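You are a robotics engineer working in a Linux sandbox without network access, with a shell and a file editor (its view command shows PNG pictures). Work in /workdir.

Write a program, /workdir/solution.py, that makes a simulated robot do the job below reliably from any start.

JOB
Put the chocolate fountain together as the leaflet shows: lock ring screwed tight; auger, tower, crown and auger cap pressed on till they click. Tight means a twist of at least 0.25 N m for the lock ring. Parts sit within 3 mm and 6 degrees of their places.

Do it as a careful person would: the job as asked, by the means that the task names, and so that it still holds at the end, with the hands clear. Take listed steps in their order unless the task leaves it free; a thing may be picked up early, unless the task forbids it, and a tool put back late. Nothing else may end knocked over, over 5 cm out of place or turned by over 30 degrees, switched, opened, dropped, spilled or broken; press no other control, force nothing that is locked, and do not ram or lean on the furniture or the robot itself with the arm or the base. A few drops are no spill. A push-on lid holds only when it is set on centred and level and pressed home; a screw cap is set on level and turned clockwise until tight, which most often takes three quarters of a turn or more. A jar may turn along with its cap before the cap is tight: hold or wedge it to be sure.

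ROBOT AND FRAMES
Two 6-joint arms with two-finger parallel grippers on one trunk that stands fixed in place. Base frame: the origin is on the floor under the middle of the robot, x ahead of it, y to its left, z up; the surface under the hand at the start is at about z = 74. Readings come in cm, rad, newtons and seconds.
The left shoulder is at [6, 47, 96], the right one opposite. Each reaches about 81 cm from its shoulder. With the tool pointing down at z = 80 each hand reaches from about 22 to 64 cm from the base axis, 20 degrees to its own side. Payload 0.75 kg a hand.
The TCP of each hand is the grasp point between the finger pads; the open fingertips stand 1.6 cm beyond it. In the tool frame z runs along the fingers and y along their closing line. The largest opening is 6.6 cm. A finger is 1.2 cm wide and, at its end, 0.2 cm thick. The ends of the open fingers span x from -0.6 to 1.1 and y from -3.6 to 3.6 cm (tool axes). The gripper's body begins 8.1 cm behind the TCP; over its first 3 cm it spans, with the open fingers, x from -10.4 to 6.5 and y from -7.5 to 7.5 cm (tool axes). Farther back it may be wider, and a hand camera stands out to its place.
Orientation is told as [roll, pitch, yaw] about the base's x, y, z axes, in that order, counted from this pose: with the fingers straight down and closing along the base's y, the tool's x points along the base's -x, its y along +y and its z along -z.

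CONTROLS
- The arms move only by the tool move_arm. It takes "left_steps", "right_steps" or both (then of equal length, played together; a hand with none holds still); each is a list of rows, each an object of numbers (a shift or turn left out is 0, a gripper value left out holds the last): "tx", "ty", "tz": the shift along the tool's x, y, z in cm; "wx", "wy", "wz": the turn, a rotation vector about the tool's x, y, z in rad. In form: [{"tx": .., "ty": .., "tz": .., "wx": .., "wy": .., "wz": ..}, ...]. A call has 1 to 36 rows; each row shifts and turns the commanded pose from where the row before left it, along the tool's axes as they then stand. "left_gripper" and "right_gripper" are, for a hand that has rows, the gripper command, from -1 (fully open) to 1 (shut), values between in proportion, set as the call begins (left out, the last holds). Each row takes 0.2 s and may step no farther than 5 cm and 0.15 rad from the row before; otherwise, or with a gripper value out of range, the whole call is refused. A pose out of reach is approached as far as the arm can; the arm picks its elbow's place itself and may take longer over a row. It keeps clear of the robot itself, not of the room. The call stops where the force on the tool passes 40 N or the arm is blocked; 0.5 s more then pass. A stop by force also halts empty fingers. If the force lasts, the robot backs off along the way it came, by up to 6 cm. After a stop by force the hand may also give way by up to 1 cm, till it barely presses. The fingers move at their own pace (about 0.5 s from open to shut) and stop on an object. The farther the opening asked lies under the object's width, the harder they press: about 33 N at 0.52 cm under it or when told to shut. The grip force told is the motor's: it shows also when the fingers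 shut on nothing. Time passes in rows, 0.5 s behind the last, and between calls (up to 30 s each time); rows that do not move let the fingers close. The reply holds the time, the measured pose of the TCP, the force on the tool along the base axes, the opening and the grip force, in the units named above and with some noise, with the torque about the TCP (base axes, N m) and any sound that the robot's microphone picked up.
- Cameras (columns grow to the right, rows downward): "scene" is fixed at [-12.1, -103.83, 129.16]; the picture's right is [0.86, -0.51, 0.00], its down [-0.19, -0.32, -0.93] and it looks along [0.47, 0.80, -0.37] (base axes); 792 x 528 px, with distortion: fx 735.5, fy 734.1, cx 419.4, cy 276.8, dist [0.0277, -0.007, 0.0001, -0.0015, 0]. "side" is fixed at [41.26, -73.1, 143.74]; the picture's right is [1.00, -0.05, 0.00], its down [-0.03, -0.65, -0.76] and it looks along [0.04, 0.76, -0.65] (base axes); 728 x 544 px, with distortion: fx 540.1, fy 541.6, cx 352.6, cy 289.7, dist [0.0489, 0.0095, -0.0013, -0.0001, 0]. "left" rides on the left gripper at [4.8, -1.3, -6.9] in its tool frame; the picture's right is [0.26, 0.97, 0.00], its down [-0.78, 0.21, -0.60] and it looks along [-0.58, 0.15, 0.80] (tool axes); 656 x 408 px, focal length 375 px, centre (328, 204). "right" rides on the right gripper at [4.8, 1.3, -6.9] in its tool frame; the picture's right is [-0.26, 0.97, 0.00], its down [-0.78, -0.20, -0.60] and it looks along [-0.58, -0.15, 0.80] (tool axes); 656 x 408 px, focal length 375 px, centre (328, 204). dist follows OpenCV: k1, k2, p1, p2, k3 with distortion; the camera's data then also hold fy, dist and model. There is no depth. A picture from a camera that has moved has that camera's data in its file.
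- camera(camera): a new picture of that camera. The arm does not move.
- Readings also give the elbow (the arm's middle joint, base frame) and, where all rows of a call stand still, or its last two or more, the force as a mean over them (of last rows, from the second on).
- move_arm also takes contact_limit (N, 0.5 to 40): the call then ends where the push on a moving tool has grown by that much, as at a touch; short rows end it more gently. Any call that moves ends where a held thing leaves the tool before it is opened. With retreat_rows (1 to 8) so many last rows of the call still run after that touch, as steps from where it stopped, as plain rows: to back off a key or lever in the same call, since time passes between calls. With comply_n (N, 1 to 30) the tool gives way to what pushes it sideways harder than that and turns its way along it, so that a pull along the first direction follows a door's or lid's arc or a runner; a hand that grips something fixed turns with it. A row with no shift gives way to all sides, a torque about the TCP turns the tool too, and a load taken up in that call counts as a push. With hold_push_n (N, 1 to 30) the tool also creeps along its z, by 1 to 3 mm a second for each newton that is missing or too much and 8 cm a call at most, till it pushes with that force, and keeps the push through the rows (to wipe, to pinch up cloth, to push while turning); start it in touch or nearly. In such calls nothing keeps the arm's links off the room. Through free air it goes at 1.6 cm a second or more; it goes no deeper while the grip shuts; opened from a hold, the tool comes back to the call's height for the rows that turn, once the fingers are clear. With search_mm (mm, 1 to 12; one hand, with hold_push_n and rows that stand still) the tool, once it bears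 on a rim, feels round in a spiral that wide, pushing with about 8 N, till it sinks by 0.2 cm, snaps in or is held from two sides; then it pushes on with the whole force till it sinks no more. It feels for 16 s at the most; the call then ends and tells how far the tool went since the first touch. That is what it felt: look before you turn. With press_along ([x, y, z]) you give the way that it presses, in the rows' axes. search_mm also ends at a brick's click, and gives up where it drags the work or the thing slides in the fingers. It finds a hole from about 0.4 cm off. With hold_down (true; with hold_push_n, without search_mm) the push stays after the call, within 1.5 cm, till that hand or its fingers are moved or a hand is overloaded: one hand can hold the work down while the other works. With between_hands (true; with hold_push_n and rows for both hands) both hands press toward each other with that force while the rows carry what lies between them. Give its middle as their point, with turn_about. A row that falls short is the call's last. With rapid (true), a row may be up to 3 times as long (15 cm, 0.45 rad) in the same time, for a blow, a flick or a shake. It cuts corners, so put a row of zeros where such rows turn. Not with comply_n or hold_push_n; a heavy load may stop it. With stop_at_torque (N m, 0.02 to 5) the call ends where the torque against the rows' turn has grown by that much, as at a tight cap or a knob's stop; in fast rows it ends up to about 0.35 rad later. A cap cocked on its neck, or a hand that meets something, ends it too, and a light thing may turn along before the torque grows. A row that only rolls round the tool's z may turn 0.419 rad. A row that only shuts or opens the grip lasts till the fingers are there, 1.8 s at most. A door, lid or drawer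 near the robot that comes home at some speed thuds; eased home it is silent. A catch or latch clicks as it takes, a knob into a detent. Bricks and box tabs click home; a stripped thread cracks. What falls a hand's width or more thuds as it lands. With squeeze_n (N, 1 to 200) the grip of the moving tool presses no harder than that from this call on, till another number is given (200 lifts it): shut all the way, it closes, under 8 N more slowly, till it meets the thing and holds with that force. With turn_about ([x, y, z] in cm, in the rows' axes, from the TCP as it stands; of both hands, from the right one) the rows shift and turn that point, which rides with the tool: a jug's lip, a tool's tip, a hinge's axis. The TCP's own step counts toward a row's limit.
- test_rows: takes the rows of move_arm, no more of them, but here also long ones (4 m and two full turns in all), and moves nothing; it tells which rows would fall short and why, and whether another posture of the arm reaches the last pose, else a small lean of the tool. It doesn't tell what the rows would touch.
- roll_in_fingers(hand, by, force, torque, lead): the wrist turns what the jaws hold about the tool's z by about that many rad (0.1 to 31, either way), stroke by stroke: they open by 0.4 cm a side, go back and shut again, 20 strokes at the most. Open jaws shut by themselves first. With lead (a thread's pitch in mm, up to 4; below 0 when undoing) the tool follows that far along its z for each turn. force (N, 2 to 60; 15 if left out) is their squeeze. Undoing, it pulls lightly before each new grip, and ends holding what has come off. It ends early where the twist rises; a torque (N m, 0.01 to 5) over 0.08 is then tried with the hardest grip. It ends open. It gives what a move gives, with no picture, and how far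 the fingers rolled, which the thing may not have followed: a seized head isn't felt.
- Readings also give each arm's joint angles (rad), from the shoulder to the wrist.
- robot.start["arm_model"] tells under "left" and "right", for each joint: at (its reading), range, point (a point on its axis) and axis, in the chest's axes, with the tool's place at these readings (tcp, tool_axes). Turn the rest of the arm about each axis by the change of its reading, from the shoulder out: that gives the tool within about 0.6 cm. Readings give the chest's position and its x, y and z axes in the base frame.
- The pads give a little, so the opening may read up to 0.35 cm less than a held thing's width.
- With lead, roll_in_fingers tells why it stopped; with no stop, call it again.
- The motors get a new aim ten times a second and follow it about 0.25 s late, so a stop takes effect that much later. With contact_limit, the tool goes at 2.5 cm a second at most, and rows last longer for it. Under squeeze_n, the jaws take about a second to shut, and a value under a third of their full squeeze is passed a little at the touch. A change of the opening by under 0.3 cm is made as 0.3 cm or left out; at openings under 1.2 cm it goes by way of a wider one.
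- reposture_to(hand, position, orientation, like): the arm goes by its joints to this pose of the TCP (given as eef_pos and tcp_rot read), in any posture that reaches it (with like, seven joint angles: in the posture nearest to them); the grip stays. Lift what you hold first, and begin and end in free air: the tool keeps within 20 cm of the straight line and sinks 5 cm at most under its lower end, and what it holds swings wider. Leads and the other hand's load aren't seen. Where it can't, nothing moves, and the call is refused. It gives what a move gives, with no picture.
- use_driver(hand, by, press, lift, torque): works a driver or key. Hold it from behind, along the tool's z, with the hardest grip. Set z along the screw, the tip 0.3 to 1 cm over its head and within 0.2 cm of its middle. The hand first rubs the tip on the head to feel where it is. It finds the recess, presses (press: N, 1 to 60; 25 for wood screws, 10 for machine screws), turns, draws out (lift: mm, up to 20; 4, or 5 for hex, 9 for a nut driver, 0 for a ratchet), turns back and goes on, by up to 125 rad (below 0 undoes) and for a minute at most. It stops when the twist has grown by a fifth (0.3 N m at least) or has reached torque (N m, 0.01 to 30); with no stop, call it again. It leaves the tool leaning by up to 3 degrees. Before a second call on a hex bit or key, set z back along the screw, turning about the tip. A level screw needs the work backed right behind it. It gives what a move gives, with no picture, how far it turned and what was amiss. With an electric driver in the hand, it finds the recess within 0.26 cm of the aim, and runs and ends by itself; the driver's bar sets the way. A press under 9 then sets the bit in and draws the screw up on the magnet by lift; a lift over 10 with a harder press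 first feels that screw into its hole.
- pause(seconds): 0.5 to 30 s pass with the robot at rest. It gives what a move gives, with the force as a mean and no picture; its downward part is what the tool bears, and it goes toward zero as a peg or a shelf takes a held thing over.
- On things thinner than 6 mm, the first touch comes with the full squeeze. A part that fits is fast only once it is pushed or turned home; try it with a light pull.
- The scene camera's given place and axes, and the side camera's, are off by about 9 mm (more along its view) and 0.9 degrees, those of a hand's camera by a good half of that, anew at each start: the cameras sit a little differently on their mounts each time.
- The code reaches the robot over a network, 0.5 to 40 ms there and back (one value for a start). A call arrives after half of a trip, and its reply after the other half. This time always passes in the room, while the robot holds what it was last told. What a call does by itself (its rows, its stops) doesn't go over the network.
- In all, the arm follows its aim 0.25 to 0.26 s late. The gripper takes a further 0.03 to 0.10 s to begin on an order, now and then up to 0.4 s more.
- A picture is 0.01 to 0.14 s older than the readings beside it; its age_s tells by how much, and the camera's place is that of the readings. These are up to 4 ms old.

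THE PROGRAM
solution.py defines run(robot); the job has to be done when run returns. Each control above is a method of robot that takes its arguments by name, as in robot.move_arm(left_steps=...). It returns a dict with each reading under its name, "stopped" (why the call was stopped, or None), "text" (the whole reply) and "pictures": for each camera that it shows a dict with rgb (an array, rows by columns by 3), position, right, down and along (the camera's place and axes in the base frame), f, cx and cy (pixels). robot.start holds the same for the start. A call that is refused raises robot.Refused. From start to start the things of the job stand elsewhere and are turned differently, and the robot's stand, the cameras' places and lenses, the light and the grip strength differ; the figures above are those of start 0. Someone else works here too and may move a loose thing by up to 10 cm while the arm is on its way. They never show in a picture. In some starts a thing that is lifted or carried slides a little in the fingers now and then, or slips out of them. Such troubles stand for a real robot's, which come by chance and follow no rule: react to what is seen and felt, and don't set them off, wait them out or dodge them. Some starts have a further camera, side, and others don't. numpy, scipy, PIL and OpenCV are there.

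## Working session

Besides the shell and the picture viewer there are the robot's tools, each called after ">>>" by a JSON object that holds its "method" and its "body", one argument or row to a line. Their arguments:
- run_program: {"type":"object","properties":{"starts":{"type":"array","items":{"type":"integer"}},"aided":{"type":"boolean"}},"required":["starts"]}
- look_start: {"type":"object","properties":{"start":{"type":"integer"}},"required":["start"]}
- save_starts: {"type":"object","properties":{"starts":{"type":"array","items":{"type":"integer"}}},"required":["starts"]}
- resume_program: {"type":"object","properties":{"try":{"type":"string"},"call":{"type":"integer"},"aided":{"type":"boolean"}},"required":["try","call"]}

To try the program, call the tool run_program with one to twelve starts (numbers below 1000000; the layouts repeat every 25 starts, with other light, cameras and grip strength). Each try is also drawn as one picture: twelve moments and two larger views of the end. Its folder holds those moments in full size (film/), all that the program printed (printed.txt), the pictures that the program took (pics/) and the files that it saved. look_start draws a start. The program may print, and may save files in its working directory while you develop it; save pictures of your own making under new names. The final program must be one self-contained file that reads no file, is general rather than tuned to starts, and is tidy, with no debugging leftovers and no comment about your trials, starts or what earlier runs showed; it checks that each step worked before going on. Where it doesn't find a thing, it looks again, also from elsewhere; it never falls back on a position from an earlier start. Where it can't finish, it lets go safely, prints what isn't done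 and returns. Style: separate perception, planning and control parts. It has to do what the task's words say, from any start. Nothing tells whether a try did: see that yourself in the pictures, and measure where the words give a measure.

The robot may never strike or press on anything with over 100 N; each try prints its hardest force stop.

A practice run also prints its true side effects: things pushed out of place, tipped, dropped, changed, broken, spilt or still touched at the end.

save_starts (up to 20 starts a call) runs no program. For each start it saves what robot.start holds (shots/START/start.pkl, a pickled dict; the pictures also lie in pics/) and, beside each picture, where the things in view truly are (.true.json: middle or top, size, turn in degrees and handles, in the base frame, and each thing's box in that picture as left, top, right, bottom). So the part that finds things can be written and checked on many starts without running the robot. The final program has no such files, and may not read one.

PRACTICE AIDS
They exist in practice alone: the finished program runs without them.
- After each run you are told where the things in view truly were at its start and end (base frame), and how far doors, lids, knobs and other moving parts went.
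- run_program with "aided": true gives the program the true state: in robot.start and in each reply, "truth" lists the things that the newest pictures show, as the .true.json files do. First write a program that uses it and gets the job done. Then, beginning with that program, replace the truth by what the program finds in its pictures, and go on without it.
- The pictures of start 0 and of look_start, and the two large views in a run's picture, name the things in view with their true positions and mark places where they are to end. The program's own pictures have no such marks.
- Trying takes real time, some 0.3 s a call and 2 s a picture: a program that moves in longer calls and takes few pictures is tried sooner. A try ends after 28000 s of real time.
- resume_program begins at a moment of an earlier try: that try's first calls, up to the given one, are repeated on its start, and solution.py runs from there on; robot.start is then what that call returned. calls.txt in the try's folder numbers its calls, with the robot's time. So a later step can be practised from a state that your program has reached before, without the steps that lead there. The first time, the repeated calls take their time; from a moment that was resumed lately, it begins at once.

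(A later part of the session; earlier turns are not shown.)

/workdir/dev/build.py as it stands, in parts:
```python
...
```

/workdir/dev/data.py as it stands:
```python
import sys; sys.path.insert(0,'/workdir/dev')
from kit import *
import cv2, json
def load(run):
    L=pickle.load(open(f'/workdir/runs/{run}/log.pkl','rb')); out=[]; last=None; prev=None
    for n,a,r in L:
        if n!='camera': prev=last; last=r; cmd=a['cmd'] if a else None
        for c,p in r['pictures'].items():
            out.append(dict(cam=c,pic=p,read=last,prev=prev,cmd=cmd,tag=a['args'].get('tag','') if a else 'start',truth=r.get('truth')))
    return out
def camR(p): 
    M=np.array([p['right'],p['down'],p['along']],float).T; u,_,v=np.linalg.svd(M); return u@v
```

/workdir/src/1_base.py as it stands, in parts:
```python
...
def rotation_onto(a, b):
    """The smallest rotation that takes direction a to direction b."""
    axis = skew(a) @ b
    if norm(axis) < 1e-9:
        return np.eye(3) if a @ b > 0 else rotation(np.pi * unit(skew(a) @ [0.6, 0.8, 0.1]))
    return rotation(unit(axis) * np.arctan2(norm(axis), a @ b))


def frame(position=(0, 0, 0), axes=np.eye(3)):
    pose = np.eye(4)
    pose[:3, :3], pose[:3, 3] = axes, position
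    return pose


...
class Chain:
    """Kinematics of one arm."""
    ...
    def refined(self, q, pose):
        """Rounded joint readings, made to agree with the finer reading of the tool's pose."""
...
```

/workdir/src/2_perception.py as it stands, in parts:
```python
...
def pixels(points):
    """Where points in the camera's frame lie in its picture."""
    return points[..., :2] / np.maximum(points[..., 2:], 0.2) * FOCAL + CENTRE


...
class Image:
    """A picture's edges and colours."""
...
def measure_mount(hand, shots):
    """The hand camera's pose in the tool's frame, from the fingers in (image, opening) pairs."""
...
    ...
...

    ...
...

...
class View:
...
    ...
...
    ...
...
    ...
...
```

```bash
                a, b = (end * [1, side, 1] + side * Y * width / 2 for end in (a, b))
                along = np.linspace(0.12, 0.88, 8) if norm(b - a) < 2 else np.linspace(0.04, 0.96, 22)
                points.append(a + along[:, None] * (b - a))
                tangents.append(np.tile(unit(b - a), (len(along), 1)))
            points, tangents = apply(tool, np.vstack(points)), np.vstack(tangents) @ tool[:3, :3].T
            inside = (abs(pixels(points) - CENTRE) < CENTRE - 4).all(1)
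            yield image, points[inside], tangents[inside]

    nominal = inverse(nominal_mount(hand))
    lever = np.block([[np.eye(3), -skew(nominal[:3, 3])], [np.zeros((3, 3)), np.eye(3)]])
    spread = lever @ np.diag([0.4, 0.4, 0.7, 0.007, 0.007, 0.007]) ** 2 @ lever.T
    starts = [shifted(nominal, [0, 0, depth]) for depth in (0, -1, 1, -2, 2)]
    best = max(filter(None, (fit_edges(trace, start, spread) for start in starts)), key=lambda fit: fit.quality)
    return inverse(best.pose), best.quality


class Model:
    """Kalman filter over the errors of both arms and the poses of the parts.

    An arm's errors are its joints' offsets, its foot's shift and tilt, an offset of the tool and
    some play that changes as it moves. A part rides on the table (None), on a hand or on the base.
    """

    ARM = np.r_[[0.03] * 6, [0.35] * 3, [0.005] * 2, [0.1] * 3, [0.003] * 3, [0.04] * 3, [0.0015] * 3]

    def __init__(self, chains):
        self.chains = chains
        self.mounts = {hand: nominal_mount(hand) for hand in HANDS}
        self.slots = {hand: np.arange(23) + 23 * i for i, hand in enumerate(HANDS)}
        self.slots.update({name: np.arange(6) + 46 + 6 * i for i, name in enumerate(SHAPES)})
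        self.state = np.zeros(46 + 6 * len(SHAPES))
        self.covariance = np.zeros((len(self.state),) * 2)
        self.parents, self.anchors, self.joints = {}, {}, {}
        for hand in HANDS:
            self.reset(hand, np.diag(self.ARM ** 2))

    def reset(self, name, covariance):
        slot = self.slots[name]
        self.covariance[slot], self.covariance[:, slot] = 0, 0
        self.loosen(name, covariance)

    def loosen(self, name, covariance):
        self.covariance[np.ix_(self.slots[name], self.slots[name])] += covariance

    def moved_to(self, joints):
        """Takes note of new joint readings; what was known of the play fades with the way gone."""
        for hand, q in joints.items():
            kept = np.exp(-norm(q - self.joints.get(hand, q)) / 0.3)
            play = self.slots[hand][17:]
            self.state[play] *= kept
            self.covariance[play] *= kept
            self.covariance[:, play] *= kept
            self.loosen(hand, np.diag((1 - kept ** 2) * (self.ARM * np.r_[[0.01] * 17, [1] * 6]) ** 2))
        self.joints = dict(joints)

    def _errors(self, hand):
        e, shoulder = self.state[self.slots[hand]], self.chains[hand].shoulder
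        foot = nudged(frame(shoulder), np.r_[e[6:11], 0]) @ frame(-shoulder)
        return e[:6], foot, nudged(frame(), e[11:17] + e[17:])

    def arm(self, hand, q):
        """The tool's true pose and the joints' places at joint readings q."""
        offsets, foot, tool = self._errors(hand)
        pose, places, _ = self.chains[hand].forward(q + offsets)
        return foot @ pose @ tool, apply(foot, places)

    def tool(self, hand):
        return self.arm(hand, self.joints[hand])[0]

    def camera(self, hand):
        return self.tool(hand) @ self.mounts[hand]

    def postures(self, hand, pose):
        """The joint readings within the limits at which the tool truly has a pose."""
        offsets, foot, tool = self._errors(hand)
        found = [q - offsets for q in self.chains[hand].solutions(inverse(foot) @ pose @ inverse(tool))]
        return [q for q in found if (q > Chain.LOW + 0.03).all() and (q < Chain.HIGH - 0.03).all()]

    def _frame_of(self, parent):
        return frame() if parent is None else self.tool(parent) if parent in HANDS else self.pose(parent)

    def local(self, name):
        return nudged(self.anchors[name], self.state[self.slots[name]])

    def pose(self, name):
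        return self._frame_of(self.parents[name]) @ self.local(name)

    def place(self, name, parent, pose, covariance):
        self.parents[name], self.anchors[name] = parent, inverse(self._frame_of(parent)) @ pose
        self.state[self.slots[name]] = 0
        self.reset(name, covariance)

    def held(self, hand):
        return next((name for name, parent in self.parents.items() if parent == hand), None)

    def _twists(self, name):
        """How a hand or a part moves with the state, as twists about the base frame's origin."""
        def about(origin, axes):
            return np.block([[axes, skew(origin) @ axes], [np.zeros((3, 3)), axes]])

        twists = np.zeros((6, len(self.state)))
        if name in HANDS:
            chain, tool = self.chains[name], self.tool(name)
            q = self.joints[name] + self.state[self.slots[name][:6]]
            at_tool = about(tool[:3, 3], tool[:3, :3])
            twists[:, self.slots[name]] = np.hstack([chain.jacobian(q, np.zeros(3)),
                                                     about(chain.shoulder, np.eye(3))[:, :5], at_tool, at_tool])
        elif name is not None:
            twists += self._twists(self.parents[name])
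            twists[:, self.slots[name]] = about(self.pose(name)[:3, 3], self._frame_of(self.parents[name])[:3, :3])
        return twists

    def sight(self, hand, name):
        """A part's pose in a hand camera's frame, and its derivative by the state."""
        camera, pose = self.camera(hand), self.pose(name)
        back = camera[:3, :3].T
        convert = np.block([[back, -back @ skew(pose[:3, 3])], [np.zeros((3, 3)), back]])
        return inverse(camera) @ pose, convert @ (self._twists(name) - self._twists(hand))

    def absorb(self, hand, name, fit, disturbance):
        """Takes a fit in. If it shows that the part was disturbed, first widens the part's spread."""
        ray, depth = unit(fit.pose[:3, 3]), norm(fit.pose[:3, 3])
        floor = np.diag([0.008] * 3 + [0.002] * 3) ** 2
        floor[:3, :3] += np.outer(ray, ray) * (0.002 * depth) ** 2
        soften = np.linalg.inv(np.eye(6) + fit.information @ floor)
        information, pull = soften @ fit.information, soften @ fit.pull

        def linearise():
            pose, slopes = self.sight(hand, name)
            return np.r_[pose[:3, 3] - fit.pose[:3, 3], skew(fit.pose[:3, 2]) @ pose[:3, 2]], slopes

        def surprise(spread):
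            blend, force = np.eye(6) + information @ spread, pull - information @ error
            return np.linalg.slogdet(blend)[1] - force @ spread @ np.linalg.solve(blend, force)

        error, slopes = linearise()
        spread, own = slopes @ self.covariance @ slopes.T, slopes[:, self.slots[name]]
        disturbed = surprise(spread) > surprise(spread + own @ disturbance @ own.T) + 8
        if disturbed:
            self.loosen(name, disturbance)
        before = self.state.copy()
        for _ in range(3):
            error, slopes = linearise()
            gain = self.covariance @ slopes.T
            gain = gain @ np.linalg.inv(np.eye(6) + information @ slopes @ gain)
            self.state = before + gain @ (pull - information @ (error - slopes @ (self.state - before)))
        self.covariance -= gain @ information @ slopes @ self.covariance
        self.covariance = (self.covariance + self.covariance.T) / 2
        return disturbed


class Terrain:
    """Upper bounds on the height of whatever else stands about, carved out by sights of bare table."""

    CORNER, CELLS, LEVELS = np.array([-10.0, -80.0, TABLE]), (105, 160), 50
    DECK_EDGE, DECK_HEIGHT, NEAR_EDGE = 21.5, 9.5, 28

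    def __init__(self):
        self.cells = np.moveaxis(np.indices(self.CELLS), 0, 2) + self.CORNER[:2]
        self.heights = np.full(self.CELLS, float(self.LEVELS))
        x, y = np.moveaxis(self.cells, 2, 0)
        self.heights[(x < self.NEAR_EDGE) & (abs(y) < 61)] = 0
        self.deck = (x < self.DECK_EDGE) * self.DECK_HEIGHT
        self.field = None

    def carve(self, camera, bare):
        bare = cv2.erode(bare.astype(np.uint8), np.ones((3, 3), np.uint8)) > 0
        for level in (0, 1, 2, 3, 4, 6, 8, 10, 13, 16, 20, 24):
            higher = self.heights > level
            points = apply(inverse(camera), np.c_[self.cells[higher], np.full(higher.sum(), TABLE + level)])
            free = lookup(bare, pixels(points)) & (points[:, 2] > 1)
            self.heights[higher] = np.where(free, level, self.heights[higher])
        self.field = None

    def clear_around(self, points):
        near = cKDTree(points[:, :2]).query(self.cells, distance_upper_bound=3)[0] < 3
        self.heights[near], self.field = 0, None

    def distance(self, points):
        if self.field is None:
            heights = self.heights.copy()
            for i in range(1, len(heights)):  # the leaflet leans away from the robot
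                heights[i] = np.minimum(heights[i], heights[i - 1] + 2.5)
            heights = np.maximum(cv2.morphologyEx(heights, cv2.MORPH_OPEN, np.ones((2, 2), np.uint8)), self.deck)
            self.field = distance_transform_edt(np.arange(1, self.LEVELS + 1) > heights[..., None])
        index = np.clip(np.round(points - self.CORNER), 0, np.array(self.field.shape) - 1).astype(int)
        return self.field[tuple(index.T)]


@dataclass
class View:
    """A hand camera's picture with the readings that go with it."""
    hand: str
    image: Image
    joints: dict
    widths: dict


def spread_of(shift, turn):
    return np.diag(np.r_[np.broadcast_to(shift, 3), np.broadcast_to(turn, 3)] ** 2.0)


def resting_poses(name, toppled):
    """The ways in which a part may lie on the table, at the table's origin."""
    shape = SHAPES[name]
    lying = {"tower": (96 * DEG, 2.2), "auger": (np.pi / 2, 0.95)}.get(name, (np.pi / 2, shape.radius))
    standing = [frame(Z * TABLE)]
    turned_over = [frame(Z * (TABLE + shape.height), DOWNWARD)]
    on_side = [frame(Z * (TABLE + lying[1]), rotation(yaw * Z) @ rotation(lying[0] * Y)) @ frame(-shape.middle)
               for yaw in np.arange(0, 360, 10 if shape.height > 10 else 30) * DEG]
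    if shape.height > 10 and name != "base":
        return on_side + standing * (name == "tower" and toppled)
    if toppled and name in ("auger cap", "crown"):
        return standing + turned_over + on_side
    return standing


class Scene:
    """Keeps the model and the terrain up to date from pictures."""

    GOOD = 0.55

    def __init__(self, chains):
        self.model, self.terrain = Model(chains), Terrain()
        self.doubtful = set()

    def robot_solids(self, hand, width):
        tool, places = self.model.arm(hand, self.model.joints[hand])
        forearm = frame(places[4], rotation_onto(Z, unit(places[2] - places[4])))
        return ([apply(tool, solid) for solid in fingers(width) + GRIPPER]
                + [apply(forearm, slab((-3.2, 3.2), (-3.2, 3.2), (-2, 32)))])

    def unblocked(self, view):
        """The pixels that neither hand covers."""
        into_camera = inverse(self.model.camera(view.hand))
        own = [apply(self.model.tool(view.hand), solid) for solid in fingers(view.widths[view.hand])]
        mask = np.zeros(PICTURE, np.uint8)
        for solid in own + self.robot_solids(OTHER[view.hand], view.widths[OTHER[view.hand]]):
            near, far = apply(into_camera, solid)
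            points = np.vstack([near + u * (far - near) for u in np.linspace(0, 1, 21)])
            uv = np.clip(pixels(points[points[:, 2] > 0.8]), -5000, 5000)
            if len(uv) > 2:
                cv2.fillConvexPoly(mask, cv2.convexHull(np.round(uv).astype(np.int32)), 1)
        mask[:2], mask[-2:], mask[:, :2], mask[:, -2:] = 1, 1, 1, 1
        return cv2.dilate(mask, np.ones((9, 9), np.uint8)) == 0

    def tracer(self, view, name, free):
        """A function that gives a part's visible edges at a pose in the camera's frame."""
        shape, into_camera = SHAPES[name], inverse(self.model.camera(view.hand))
        others = [(SHAPES[other], into_camera @ self.model.pose(other))
                  for other in self.model.parents if other != name and other not in self.doubtful]

        def trace(pose):
            middle, eye = apply(pose, shape.middle), inverse(pose)[:3, 3]
            points, tangents = shape.contour(eye, max(norm(middle), 6) * (3 + shape.radius / 2) / FOCAL)
            inside = apply(pose, points)
            keep = lookup(free, pixels(inside)) & (inside[:, 2] > 1)
            keep[keep] = ~shape.hides(points[keep], eye, 0.15)
            rays = unit(inside)
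            for other, place in others:
                near = keep & (np.linalg.norm(rays @ skew(apply(place, other.middle)), axis=1) < other.size)
                if near.any():
                    back = inverse(place)
                    keep[near] = ~other.hides(apply(back, inside[near]), back[:3, 3], 0.05)
            yield view.image, inside[keep], tangents[keep] @ pose[:3, :3].T
        return trace

    def disturbance(self, name):
        """How a part may have moved unnoticed, in its parent's frame."""
        parent, local = self.model.parents[name], self.model.local(name)
        if parent in HANDS:
            return self.about_grip(local, spread_of((0.4, 0.05, 0.4), (0.03, 0.12, 0.03)))
        if parent == "base":
            return spread_of((0.1, 0.1, 0.4), 0.04)
        return spread_of((0.4, 0.4, 0.01), (0.01, 0.01, 0.06) if abs(local[2, 2]) < 0.5 else
                         0.03 if name == "auger" else 0.002)

    @staticmethod
    def about_grip(local, spread):
        """A spread of shifts and turns about the fingertips, as one about the held part's origin."""
        lever = np.eye(6)
        lever[:3, 3:] = -skew(local[:3, 3] - Z)
        return lever @ spread @ lever.T

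    def coloured(self, view, name, pose, free):
        """The shares of a part's unblocked pixels that are not table, and that have its colour."""
        uv = pixels(apply(pose, SHAPES[name].inside))
        uv = uv[lookup(free, uv)]
        if len(uv) < 4:
            return 1.0, 1.0
        colours = view.image.colours
        return 1 - lookup(colours["table"], uv).mean(), lookup(colours[SHAPES[name].colour], uv).mean()

    def track(self, view, name, free):
        """Fits a part where it is expected. Tells whether it is there, or None if it is out of sight."""
        model = self.model
        pose, slopes = model.sight(view.hand, name)
        own, disturbance = slopes[:, model.slots[name]], self.disturbance(name)
        spread = slopes @ model.covariance @ slopes.T
        trace = self.tracer(view, name, free)
        if len(next(trace(pose))[1]) < 24:
            return None
        fits = [fit_edges(trace, pose, spread + share * own @ disturbance @ own.T) for share in (0.02, 1)]
        fits = [fit for fit in fits if fit and fit.count >= 24]
        if not fits:
            return None
        fit = fits[-1] if fits[-1].quality > fits[0].quality + 0.08 else fits[0]
        self.report(view, name, fit)
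        if fit.quality < self.GOOD or self.coloured(view, name, fit.pose, free)[0] < 0.5:
            return False
        model.absorb(view.hand, name, fit, disturbance)
        return True

    def report(self, view, name, fit):
        pass

    def candidates(self, view, name, free, toppled):
        """The resting poses at which a part would best fill a patch of its colour on bare table."""
        shape, colours = SHAPES[name], view.image.colours
        camera = self.model.camera(view.hand)
        into_camera = inverse(camera)
        step = 0.4 if shape.radius < 3 and shape.height < 10 else 0.6
        spots = np.mgrid[24:85:step, -62:64:step, 0:1].reshape(3, -1).T
        others = [self.model.pose(other)[:3, 3] for other, parent in self.model.parents.items()
                  if parent is None and other not in (name, "tower", "auger") and other not in self.doubtful]
        spots = spots[np.linalg.norm(spots[:, :2] - camera[:2, 3], axis=1) < 1.5 * (camera[2, 3] - TABLE) + 5]
        for other in others:
            spots = spots[np.linalg.norm(spots[:, :2] - other[:2], axis=1) > 2]
        moves = spots @ camera[:3, :3]
        tinted = cv2.dilate(np.uint8(colours[shape.colour] & free), np.ones((5, 5), np.uint8)) > 0
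        directions = circles([(1, 0)], 16)[:, :2]
        found = []
        for rest in resting_poses(name, toppled):
            inside, hull = (apply(into_camera @ rest, points) for points in (shape.inside, shape.hull))
            few = inside[::len(inside) // 10 + 1]
            likely = np.flatnonzero(lookup(~colours["table"], pixels(few[len(few) // 2] + moves)))
            likely = likely[lookup(tinted, pixels(few + moves[likely, None])).mean(1) > 0.3]
            likely = likely[lookup(colours["table"], pixels(few + moves[likely, None])).mean(1) < 0.35]
            if not len(likely):
                continue
            uv = pixels(inside + moves[likely, None])
            seen = lookup(free, uv)
            filled = (seen & ~lookup(colours["table"], uv)).sum(1) / (seen.sum(1) + 0.15 * (~seen).sum(1))
            rim = np.float32(pixels(hull + moves[likely, None]))
            rim = np.take_along_axis(rim, (rim @ np.float32(directions.T)).argmax(1)[..., None], 1) + 5 * directions
            seen = lookup(free, rim)
            bare = (seen & lookup(colours["table"], rim)).sum(1) / (seen.sum(1) + 0.4 * (~seen).sum(1))
            score = filled ** 2 * bare
            found += [(score[i], shifted(rest, spots[likely[i]])) for i in np.argsort(-score)[:40] if score[i] > 0.4]
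        best = []
        for score, pose in sorted(found, key=lambda item: -item[0]):
            if len(best) < 5 and all(norm(pose[:3, 3] - other[:3, 3]) > 1.5 or pose[:3, 2] @ other[:3, 2] < 0
                                     for _, other in best):
                best.append((score, pose))
        return best

    def detect(self, view, name, free, toppled=False):
        """Looks for a part anywhere on the table in a picture."""
        model, camera = self.model, self.model.camera(view.hand)
        found = [(score, pose) for score, pose in self.candidates(view, name, free, toppled)
                 if self.coloured(view, name, inverse(camera) @ pose, free)[1] > 0.3]
        if name == "block":
            return self.detect_standing_auger(view, found, free)
        best, quality = None, 0.65
        for _, pose in found:
            lying = abs(pose[2, 2]) < 0.5
            turn = np.kron(np.eye(2), camera[:3, :3].T)
            spread = turn @ spread_of(0.6, (0.03, 0.03, 0.1 if lying else 0.03)) @ turn.T
            fit = fit_edges(self.tracer(view, name, free), inverse(camera) @ pose, spread)
            if fit and fit.count >= 24 and fit.quality > quality:
                best, quality = (pose, fit), fit.quality
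        if best is None:
            return False
        pose, fit = best
        lying = abs(pose[2, 2]) < 0.5
        model.place(name, None, pose, spread_of((5, 5, 0.3), (0.02, 0.02, 0.3)) if lying
                    else spread_of((5, 5, 0.01), 0.001))
        self.report(view, name, fit)
        model.absorb(view.hand, name, fit, np.zeros((6, 6)))
        return True

    def detect_standing_auger(self, view, blocks, free):
        model, camera = self.model, self.model.camera(view.hand)
        turn = np.kron(np.eye(2), camera[:3, :3].T)
        for _, block in blocks:
            pose = shifted(block, 0.5 * Z)
            fit = fit_edges(self.tracer(view, "auger", free), inverse(camera) @ pose,
                            turn @ spread_of((0.6, 0.6, 0.3), 0.03) @ turn.T)
            if fit and fit.count >= 24:
                self.report(view, "auger", fit)
            if fit and fit.count >= 24 and fit.quality > 0.45:
                model.place("block", None, block, np.zeros((6, 6)))
                model.place("auger", None, pose, spread_of((2, 2, 0.03), 0.015))
                model.absorb(view.hand, "auger", fit, np.zeros((6, 6)))
                return True
        return False

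    def study(self, view, names=None, search=()):
        """Updates the model from a picture and tells which parts were seen in it."""
        model = self.model
        model.moved_to(view.joints)
        free, seen = self.unblocked(view), set()
        for name in SHAPES:
            if name in model.parents and name != "block" and (names is None or name in names):
                if self.track(view, name, free):
                    seen.add(name)
        for name in search:
            if name not in seen and self.detect(view, name, free):
                seen.add(name)
        self.doubtful -= seen
        return seen

E
cat > ../dev/build.py <<'E'
import glob,sys
def build(extra=()):
    s=''.join(open(f).read() for f in sorted(glob.glob('/workdir/src/*.py')))
    return s+''.join('\n\n'+open(f).read() for f in extra)
if __name__=='__main__':
    open('/workdir/solution.py','w').write(build(sys.argv[1:]))
E
cd ../dev; cat > t2.py <<'E'
from build import build
exec(compile(build(),'sol','exec'))
import pickle,time
np.set_printoptions(linewidth=200,suppress=True,precision=2)
G,M=pickle.load(open('fingers.pkl','rb'))
for st in range(15):
    d=pickle.load(open(f'/workdir/shots/{st}/start.pkl','rb'))
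    for h in HANDS:
        t=time.time(); im=Image(d['pictures'][h]['rgb']); t1=time.time()
        m,q=measure_mount(h,[(im,d[h+'_width'])]); e=difference(m,nominal_mount(h))
        print(st,h,round(q,2),e[:3],np.degrees(e[3:]),e[:3]-M[st,h][:3]-[-.06,0,.23],round(t1-t,2),round(time.time()-t1,2))
E
python t2.py
```

```text
/dev/vda        252G  1.9G   80G   3% /
0 left 1.0 [-0.07 -0.32 -0.07] [-0.11  0.3  -0.35] [ 0.   -0.01  0.01] 0.08 0.11
0 right 1.0 [-0.76 -0.2   1.38] [-0.1  -0.14  0.09] [-0.    0.02  0.02] 0.05 0.1
1 left 1.0 [ 0.33 -0.19 -0.61] [-0.39  0.16 -0.05] [-0.    0.01  0.02] 0.05 0.1
1 right 1.0 [-0.34 -0.02 -0.54] [ 0.11 -0.54  0.63] [-0.   -0.    0.01] 0.05 0.1
2 left 0.99 [ 0.6  -0.33 -0.29] [-0.28  0.17 -0.18] [-0.   -0.01  0.01] 0.05 0.1
2 right 0.99 [ 0.52  0.18 -0.27] [ 0.11 -0.01  0.21] [-0.    0.02  0.01] 0.05 0.1
3 left 0.97 [ 0.17 -0.5   0.13] [ 0.03 -0.18  0.2 ] [-0.    0.    0.01] 0.05 0.11
3 right 1.0 [-0.19  0.43  0.59] [-0.29 -0.19 -0.03] [-0.01  0.01  0.02] 0.05 0.1
4 left 0.98 [-1.05 -0.04  0.43] [ 0.03 -0.21 -0.4 ] [-0.48 -0.16 -2.39] 0.05 0.11
4 right 1.0 [-0.14  0.19  0.43] [-0.02  0.48 -0.37] [-0.01  0.    0.01] 0.05 0.1
5 left 1.0 [ 0.19  0.35 -0.12] [-0.71  0.41 -0.29] [-0.   -0.    0.02] 0.05 0.1
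5 right 1.0 [-0.56 -0.31 -0.19] [ 0.56 -0.23  0.56] [0.   0.   0.02] 0.04 0.11
6 left 1.0 [-0.53 -0.07  0.28] [-0.15 -0.17 -0.41] [-0.    0.    0.02] 0.06 0.1
6 right 1.0 [ 0.1  -0.32 -0.2 ] [0.44 0.15 0.4 ] [-0.    0.    0.01] 0.05 0.11
7 left 1.0 [0.05 0.27 0.51] [-0.37 -0.1   0.63] [-0.   -0.    0.02] 0.05 0.11
7 right 1.0 [ 0.47  0.07 -0.06] [ 0.09  0.45 -0.24] [-0.    0.    0.02] 0.05 0.1
8 left 0.99 [0.33 0.41 0.16] [0.12 0.08 0.24] [-0.    0.    0.01] 0.06 0.09
8 right 1.0 [-0.61 -0.49  1.16] [ 0.25 -0.07  0.64] [-0.    0.    0.02] 0.05 0.1
9 left 1.0 [ 0.34 -0.16  0.64] [-0.08  0.14  0.36] [-0.01 -0.    0.02] 0.05 0.13
9 right 1.0 [-0.82 -0.16  0.64] [0.96 0.29 0.72] [-0.    0.    0.02] 0.05 0.1
10 left 0.99 [-0.02 -0.18  0.19] [ 0.35 -0.2  -0.29] [-0.   -0.    0.01] 0.05 0.1
10 right 1.0 [ 0.24  0.4  -0.4 ] [-0.23 -0.01 -0.14] [-0.01 -0.01  0.02] 0.04 0.09
11 left 1.0 [-0.48  0.54  0.56] [-1.03 -0.24 -0.18] [-0.   -0.    0.02] 0.05 0.09
11 right 0.99 [-0.42 -0.38  0.96] [ 0.15 -0.4   0.28] [0.   0.01 0.02] 0.05 0.09
12 left 1.0 [0.12 0.14 0.36] [-0.28  0.38 -0.06] [-0.   -0.01  0.02] 0.05 0.1
12 right 1.0 [-0.02 -0.04  0.82] [0.29 0.2  0.61] [-0.    0.01  0.02] 0.05 0.1
13 left 1.0 [-0.07 -0.07 -0.18] [ 0.26 -0.89  0.03] [-0.   -0.    0.01] 0.05 0.1
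13 right 0.99 [ 0.45  1.04 -0.64] [ 0.02  0.35 -0.23] [-0.01 -0.    0.02] 0.05 0.1
14 left 1.0 [ 0.37 -0.13 -0.7 ] [-0.04  0.02  0.16] [-0.    0.    0.01] 0.05 0.1
14 right 1.0 [-0.19 -0.16  0.29] [-0.11  0.12  0.25] [-0.    0.    0.02] 0.05 0.1
```

```bash
cd /workdir/dev; cat > tools.py <<'E'
import sys; sys.path.insert(0,'/workdir/dev')
from build import build
exec(compile(build(),'/workdir/dev/_sol.py','exec')); open('/workdir/dev/_sol.py','w').write(build())
import pickle,time
np.set_printoptions(linewidth=200,suppress=True,precision=2)
TN={'fountain base':'base','fountain basin':'basin','fountain tower':'tower','fountain crown':'crown','auger block':'block'}
def truths(truth):
    w={}
    for t in truth:
        n=TN.get(t['name'],t['name'])
        if n in SHAPES:
            y,ti=np.radians([t['yaw'],t['tilt']]); a=np.array([np.cos(y)*np.sin(ti),np.sin(y)*np.sin(ti),np.cos(ti)])
            w[n]=frame(np.array(t['centre'])-a*t['size'][2]/2,rotation_onto(Z,a))
    return w
def rpose(r,h): return frame(r[h+'_eef_pos'],Rotation.from_euler('xyz',r[h+'_tcp_rot']).as_matrix()@DOWNWARD)
def rq(chains,r): return {h:chains[h].refined(np.delete(r[h+'_joint angles'],2),rpose(r,h)) for h in HANDS}
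def overlay(scene,view,rgb,scale=1):
    im=cv2.resize(np.ascontiguousarray(rgb[...,::-1]),None,fx=scale,fy=scale,interpolation=cv2.INTER_CUBIC); free=scene.unblocked(view)
    m=cv2.resize(np.uint8(~free),None,fx=scale,fy=scale,interpolation=0)>0; im[m]=im[m]*[1,.8,.8]+[0,0,25]
    for n in scene.model.parents:
        if n=='block': continue
        pts=next(scene.tracer(view,n,free)(scene.model.sight(view.hand,n)[0]))[1]
        for u,v in pixels(pts): cv2.circle(im,(int(round((u+.5)*scale-.5)),int(round((v+.5)*scale-.5))),1 if scale>1 else 0,(255,0,255),-1)
    return im[::-1,::-1].copy()
def grid(ims,cols,out='/workdir/dev/v.png',scale=1):
    ims=[cv2.resize(i,None,fx=scale,fy=scale,interpolation=cv2.INTER_AREA) for i in ims]
    while len(ims)%cols: ims.append(ims[0]*0)
    cv2.imwrite(out,np.vstack([np.hstack(ims[i:i+cols]) for i in range(0,len(ims),cols)]))
E
cat > t3.py <<'E'
from tools import *
import data
run=sys.argv[1]; D=data.load(run); start=D[0]['read']; W=truths(D[0]['truth'])
chains={h:Chain(h,start) for h in HANDS}; sc=Scene(chains); m=sc.model
for h in HANDS: m.mounts[h],q=measure_mount(h,[(Image(d['pic']['rgb']),d['read'][h+'_width']) for d in D if d['cam']==h and d['tag']=='finger'][0:3:2])
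rep=[]
sc.report=lambda v,n,f: rep.append(f'{n[:5]}:{f.quality:.2f}/{f.count}')
ims=[]
for i,d in enumerate([d for d in D if d['tag']=='calib']):
    t=time.time(); v=View(d['cam'],Image(d['pic']['rgb']),rq(chains,d['read']),{h:d['read'][h+'_width'] for h in HANDS}); rep.clear()
    seen=sc.study(v,search=[n for n in SHAPES if n not in m.parents and n!='auger'])
    print(i,d['cam'][0],round(time.time()-t,1),' '.join(rep))
    ims.append(overlay(sc,v,d['pic']['rgb']))
for n in m.parents: print(n,m.pose(n)[:3,3]-W[n][:3,3],m.pose(n)[:3,2]-W[n][:3,2])
for h in HANDS: s=m.state[m.slots[h]]; print(np.degrees(s[:6]),s[6:9],np.degrees(s[9:11]),s[11:14],np.degrees(s[14:17]))
grid(ims[:4]+ims[22:27],3)
E
python t3.py 005_start0
```

```text
0 l 0.8 mediu:0.72/82
1 l 0.7 mediu:0.91/64 seali:0.78/69 auger:1.00/29
2 l 0.6 seali:0.76/82 auger:1.00/32
3 l 1.1 mediu:1.00/96 seali:0.69/26 auger:1.00/26
4 l 1.0 mediu:0.94/88 seali:0.70/82 auger:1.00/29 large:0.94/88
5 l 1.2 large:0.85/53 mediu:0.68/62 seali:0.71/38 basin:0.89/261 auger:0.33/72 auger:0.60/67
6 l 1.0 basin:0.89/152 large:0.97/37 seali:0.71/34
7 l 0.8 basin:0.85/185 mediu:0.96/113
8 l 0.5 basin:0.83/273 auger:0.52/92 lock :0.97/67
9 l 0.8 mediu:0.97/120 seali:0.72/82 auger:1.00/31 base:0.80/234
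10 l 1.3 base:0.88/193 basin:0.97/39 mediu:0.99/97 seali:0.69/68 auger:1.00/24 crown:0.79/80
11 l 0.5 base:0.72/46 basin:0.92/309 auger:1.00/24 auger:0.60/43
12 l 0.8 base:0.78/179 basin:0.92/249 large:0.94/36 mediu:0.85/41
13 l 0.6 base:0.82/205 large:0.84/67 mediu:0.84/79 crown:0.74/70
14 l 0.7 base:0.84/159 basin:0.95/285 seali:0.69/52 tower:0.79/43
15 l 0.2 base:0.88/219 basin:0.86/129 tower:0.31/58
16 l 0.2 base:0.86/154 large:0.95/41 mediu:0.77/66 crown:0.81/69
17 l 0.1 basin:0.92/333 lock :0.92/62 auger:1.00/26
18 l 0.2 base:0.91/138 basin:0.84/93 mediu:0.82/73 crown:0.76/75 seali:0.72/57 auger:1.00/24 auger:0.46/37
19 l 0.2 base:0.80/193 basin:0.88/171 mediu:0.90/79 tower:0.25/56
20 l 0.2 basin:0.83/298 lock :0.93/43 seali:0.69/62 auger:0.61/83
21 l 0.3 base:0.84/165 basin:0.81/193 large:0.85/81 mediu:0.76/66 tower:0.22/49 crown:0.72/64 seali:0.74/69 auger:1.00/29
22 r 0.3 base:0.88/178 basin:0.88/199 tower:0.21/29 lock :1.00/41 seali:0.74/39 auger:0.88/65
23 r 0.2 large:0.99/169 mediu:0.91/109 crown:0.81/98
24 r 0.2 base:0.84/44 large:0.88/137 mediu:0.95/131
25 r 0.2 base:0.90/168 basin:0.83/111 mediu:0.96/108 tower:0.33/55 seali:0.77/56 auger:0.85/74
26 r 0.3 base:0.91/117 basin:0.92/132 large:0.97/135 mediu:0.88/75 tower:0.22/27 lock :0.87/30 seali:0.63/38 auger:0.89/54
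27 r 0.2 large:0.90/84 mediu:0.97/149 crown:0.71/116
28 r 0.2 base:0.91/185 basin:0.84/146 tower:0.11/28 seali:0.77/60 auger:0.88/78
29 r 0.2 base:0.96/48 large:0.96/173 mediu:0.91/111 crown:0.76/97 small:0.95/131
30 r 0.1 mediu:0.92/154 crown:0.79/145 seali:0.85/59
31 r 0.2 base:0.89/160 basin:0.85/199 tower:0.40/30 lock :0.95/41 seali:0.76/29 auger:0.81/72
32 r 0.2 base:0.92/116 basin:0.93/137 large:0.96/155 mediu:0.89/85 tower:0.24/25 lock :0.75/28 seali:0.83/41 auger:0.81/58
33 r 0.1 mediu:0.96/165
34 r 0.2 base:0.83/175 basin:0.82/207 mediu:0.96/142 tower:0.32/56 lock :0.95/41 seali:0.79/56 auger:0.84/57
35 r 0.2 base:0.91/102 basin:0.82/56 large:0.95/174 mediu:0.90/70 tower:0.44/32
36 r 0.2 base:0.90/67 mediu:0.94/152 tower:0.08/36 seali:0.88/40
37 r 0.1 base:0.92/149 basin:0.89/82 mediu:0.91/101 seali:0.75/57
38 r 0.1 large:0.99/164 small:0.61/130
39 r 0.1 base:0.78/65 large:0.75/106 mediu:0.92/160
40 r 0.2 base:0.92/210 basin:0.82/119 mediu:0.96/112 tower:0.52/62 lock :0.95/42 seali:0.77/60 auger:1.00/24 auger:0.65/55
41 r 0.1 large:0.99/150 mediu:0.90/115 small:0.69/126
42 r 0.1 base:0.87/126 large:0.93/133 mediu:0.94/140
43 r 0.2 base:0.83/199 basin:0.82/205 tower:0.48/29 lock :0.93/42 seali:0.82/60 auger:0.79/67
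medium tier [-0.07  0.74  0.06] [-0. -0. -0.]
sealing ring [-0.42  0.91  0.  ] [-0.  0. -0.]
auger cap [-0.43  0.82 -0.  ] [ 0.  0. -0.]
large tier [-0.06  0.51 -0.04] [-0. -0. -0.]
basin [-0.55  0.59 -0.01] [ 0. -0. -0.]
block [1.7 3.1 0. ] [0. 0. 0.]
auger [-0.7   0.92  0.05] [ 0.01  0.01 -0.  ]
lock ring [-0.81  0.83 -0.  ] [-0. -0. -0.]
base [-0.3   0.68 -0.02] [ 0. -0. -0.]
crown [ 0.13  0.81 -0.  ] [ 0. -0. -0.]
tower [-13.94  39.01   0.75] [1.95 0.36 0.  ]
small tier [0.11 0.41 0.05] [ 0.  0. -0.]
[-0.03  0.    0.29 -2.08 -0.08  0.64] [-0.72  0.02  0.05] [ 0.34 -0.16] [ 0.05  0.03 -0.1 ] [ 0.07 -0.07 -0.01]
[ 0.81  0.23 -0.29 -0.4   2.08  0.68] [ 0.83  0.09 -0.  ] [0.06 0.04] [ 0.03 -0.03 -0.07] [-0.12 -0.01 -0.  ]
```

View /workdir/dev/v.png

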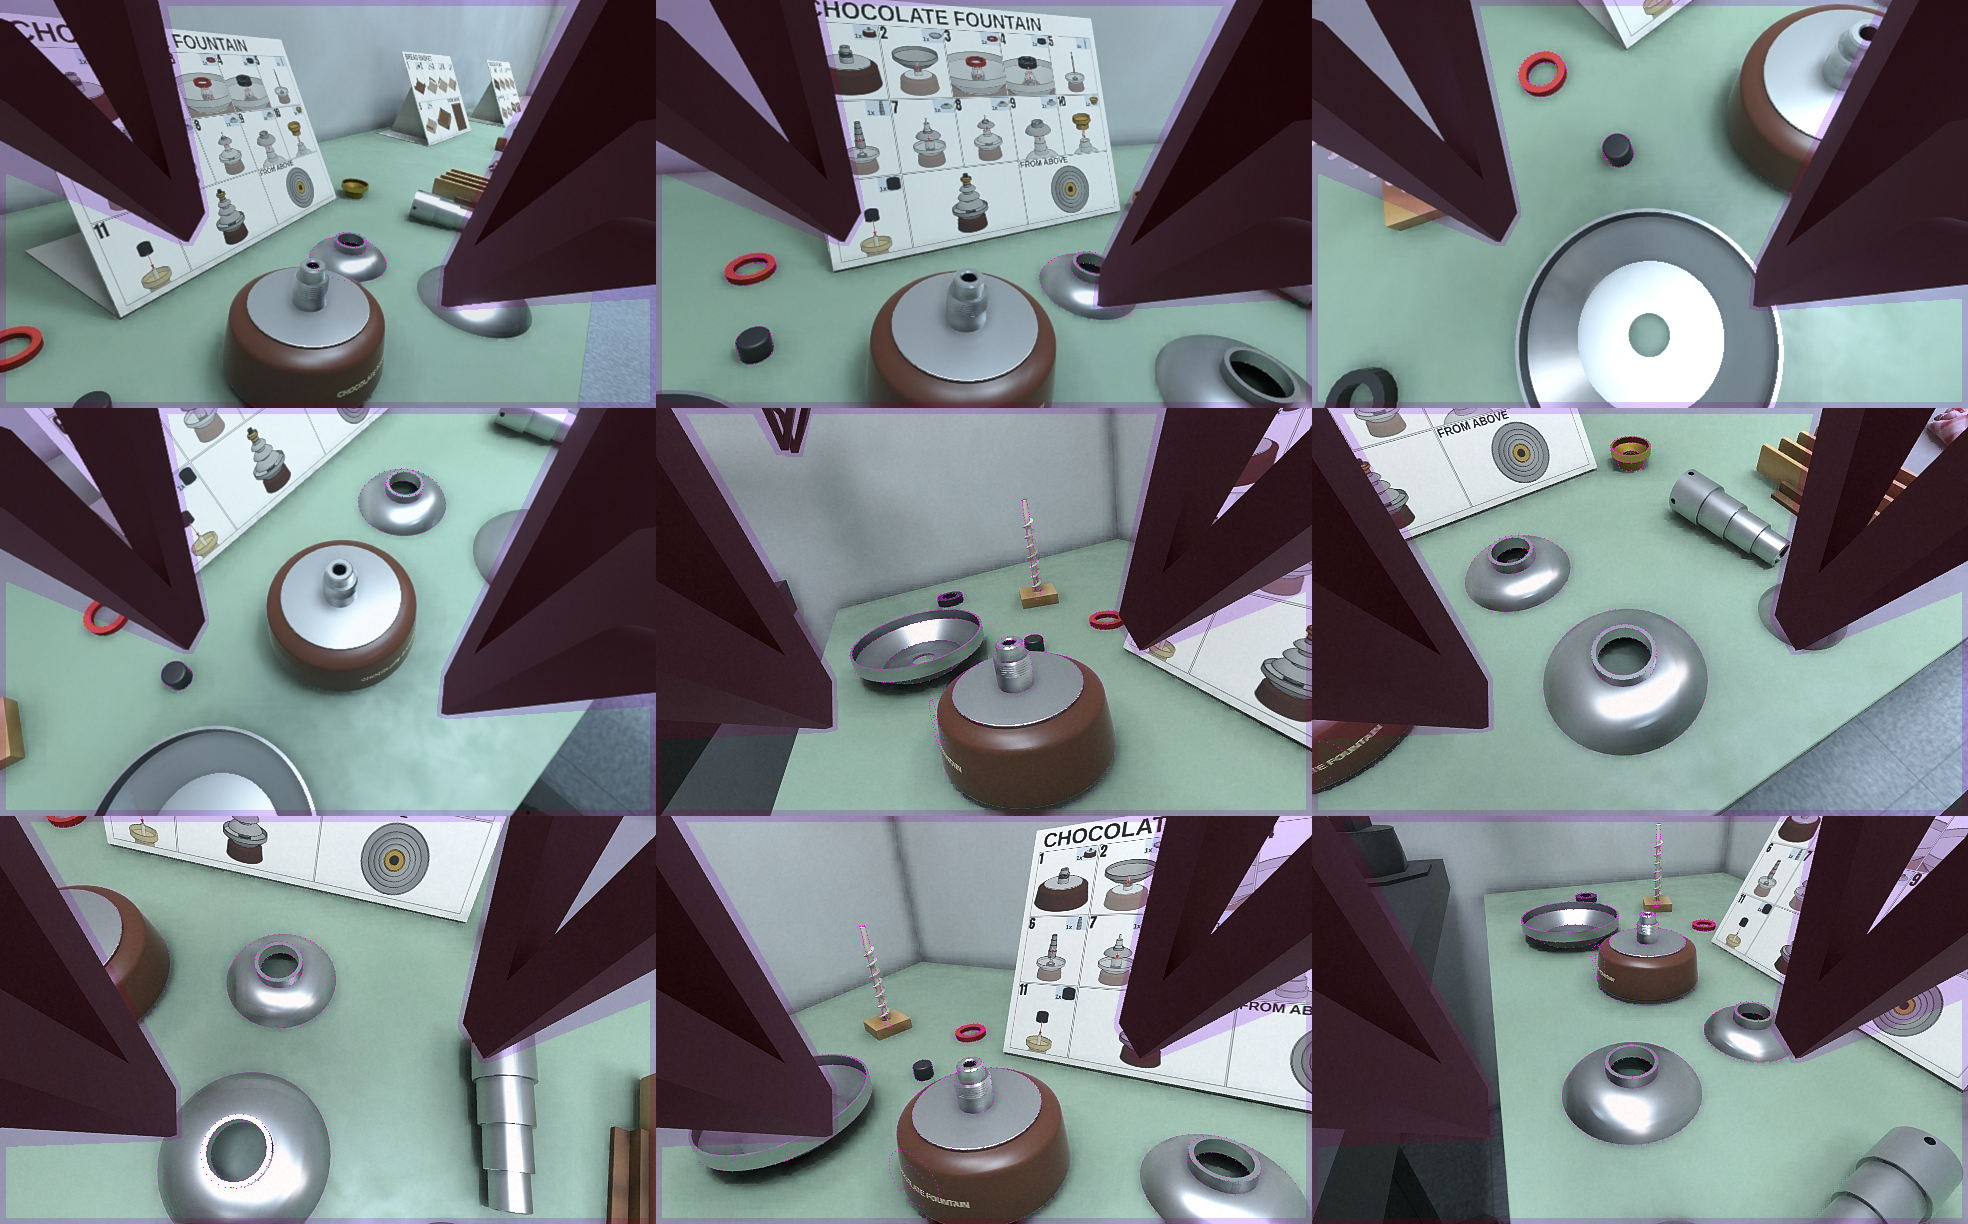

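```bash
cd /workdir/dev; cat >> tools.py <<'E'
def classes(rgb):
    c=Image(rgb).colours; im=np.zeros_like(rgb)+np.uint8([90,0,90])
    for k,col in(('steel',(200,200,200)),('black',(0,0,0)),('table',(0,160,0)),('maroon',(0,0,120)),('gold',(0,200,255)),('red',(0,0,255))): im[c[k]]=col
    return im[::-1,::-1].copy()
E
python - <<'E'
from tools import *
ims=[]
for st,h in((0,'left'),(1,'left'),(3,'left'),(13,'left'),(13,'right'),(6,'right'),(10,'right'),(8,'left'),(14,'right')):
    ims.append(classes(pickle.load(open(f'/workdir/shots/{st}/start.pkl','rb'))['pictures'][h]['rgb']))
grid(ims,3,scale=.8)
E
```

```text
(no output)
```

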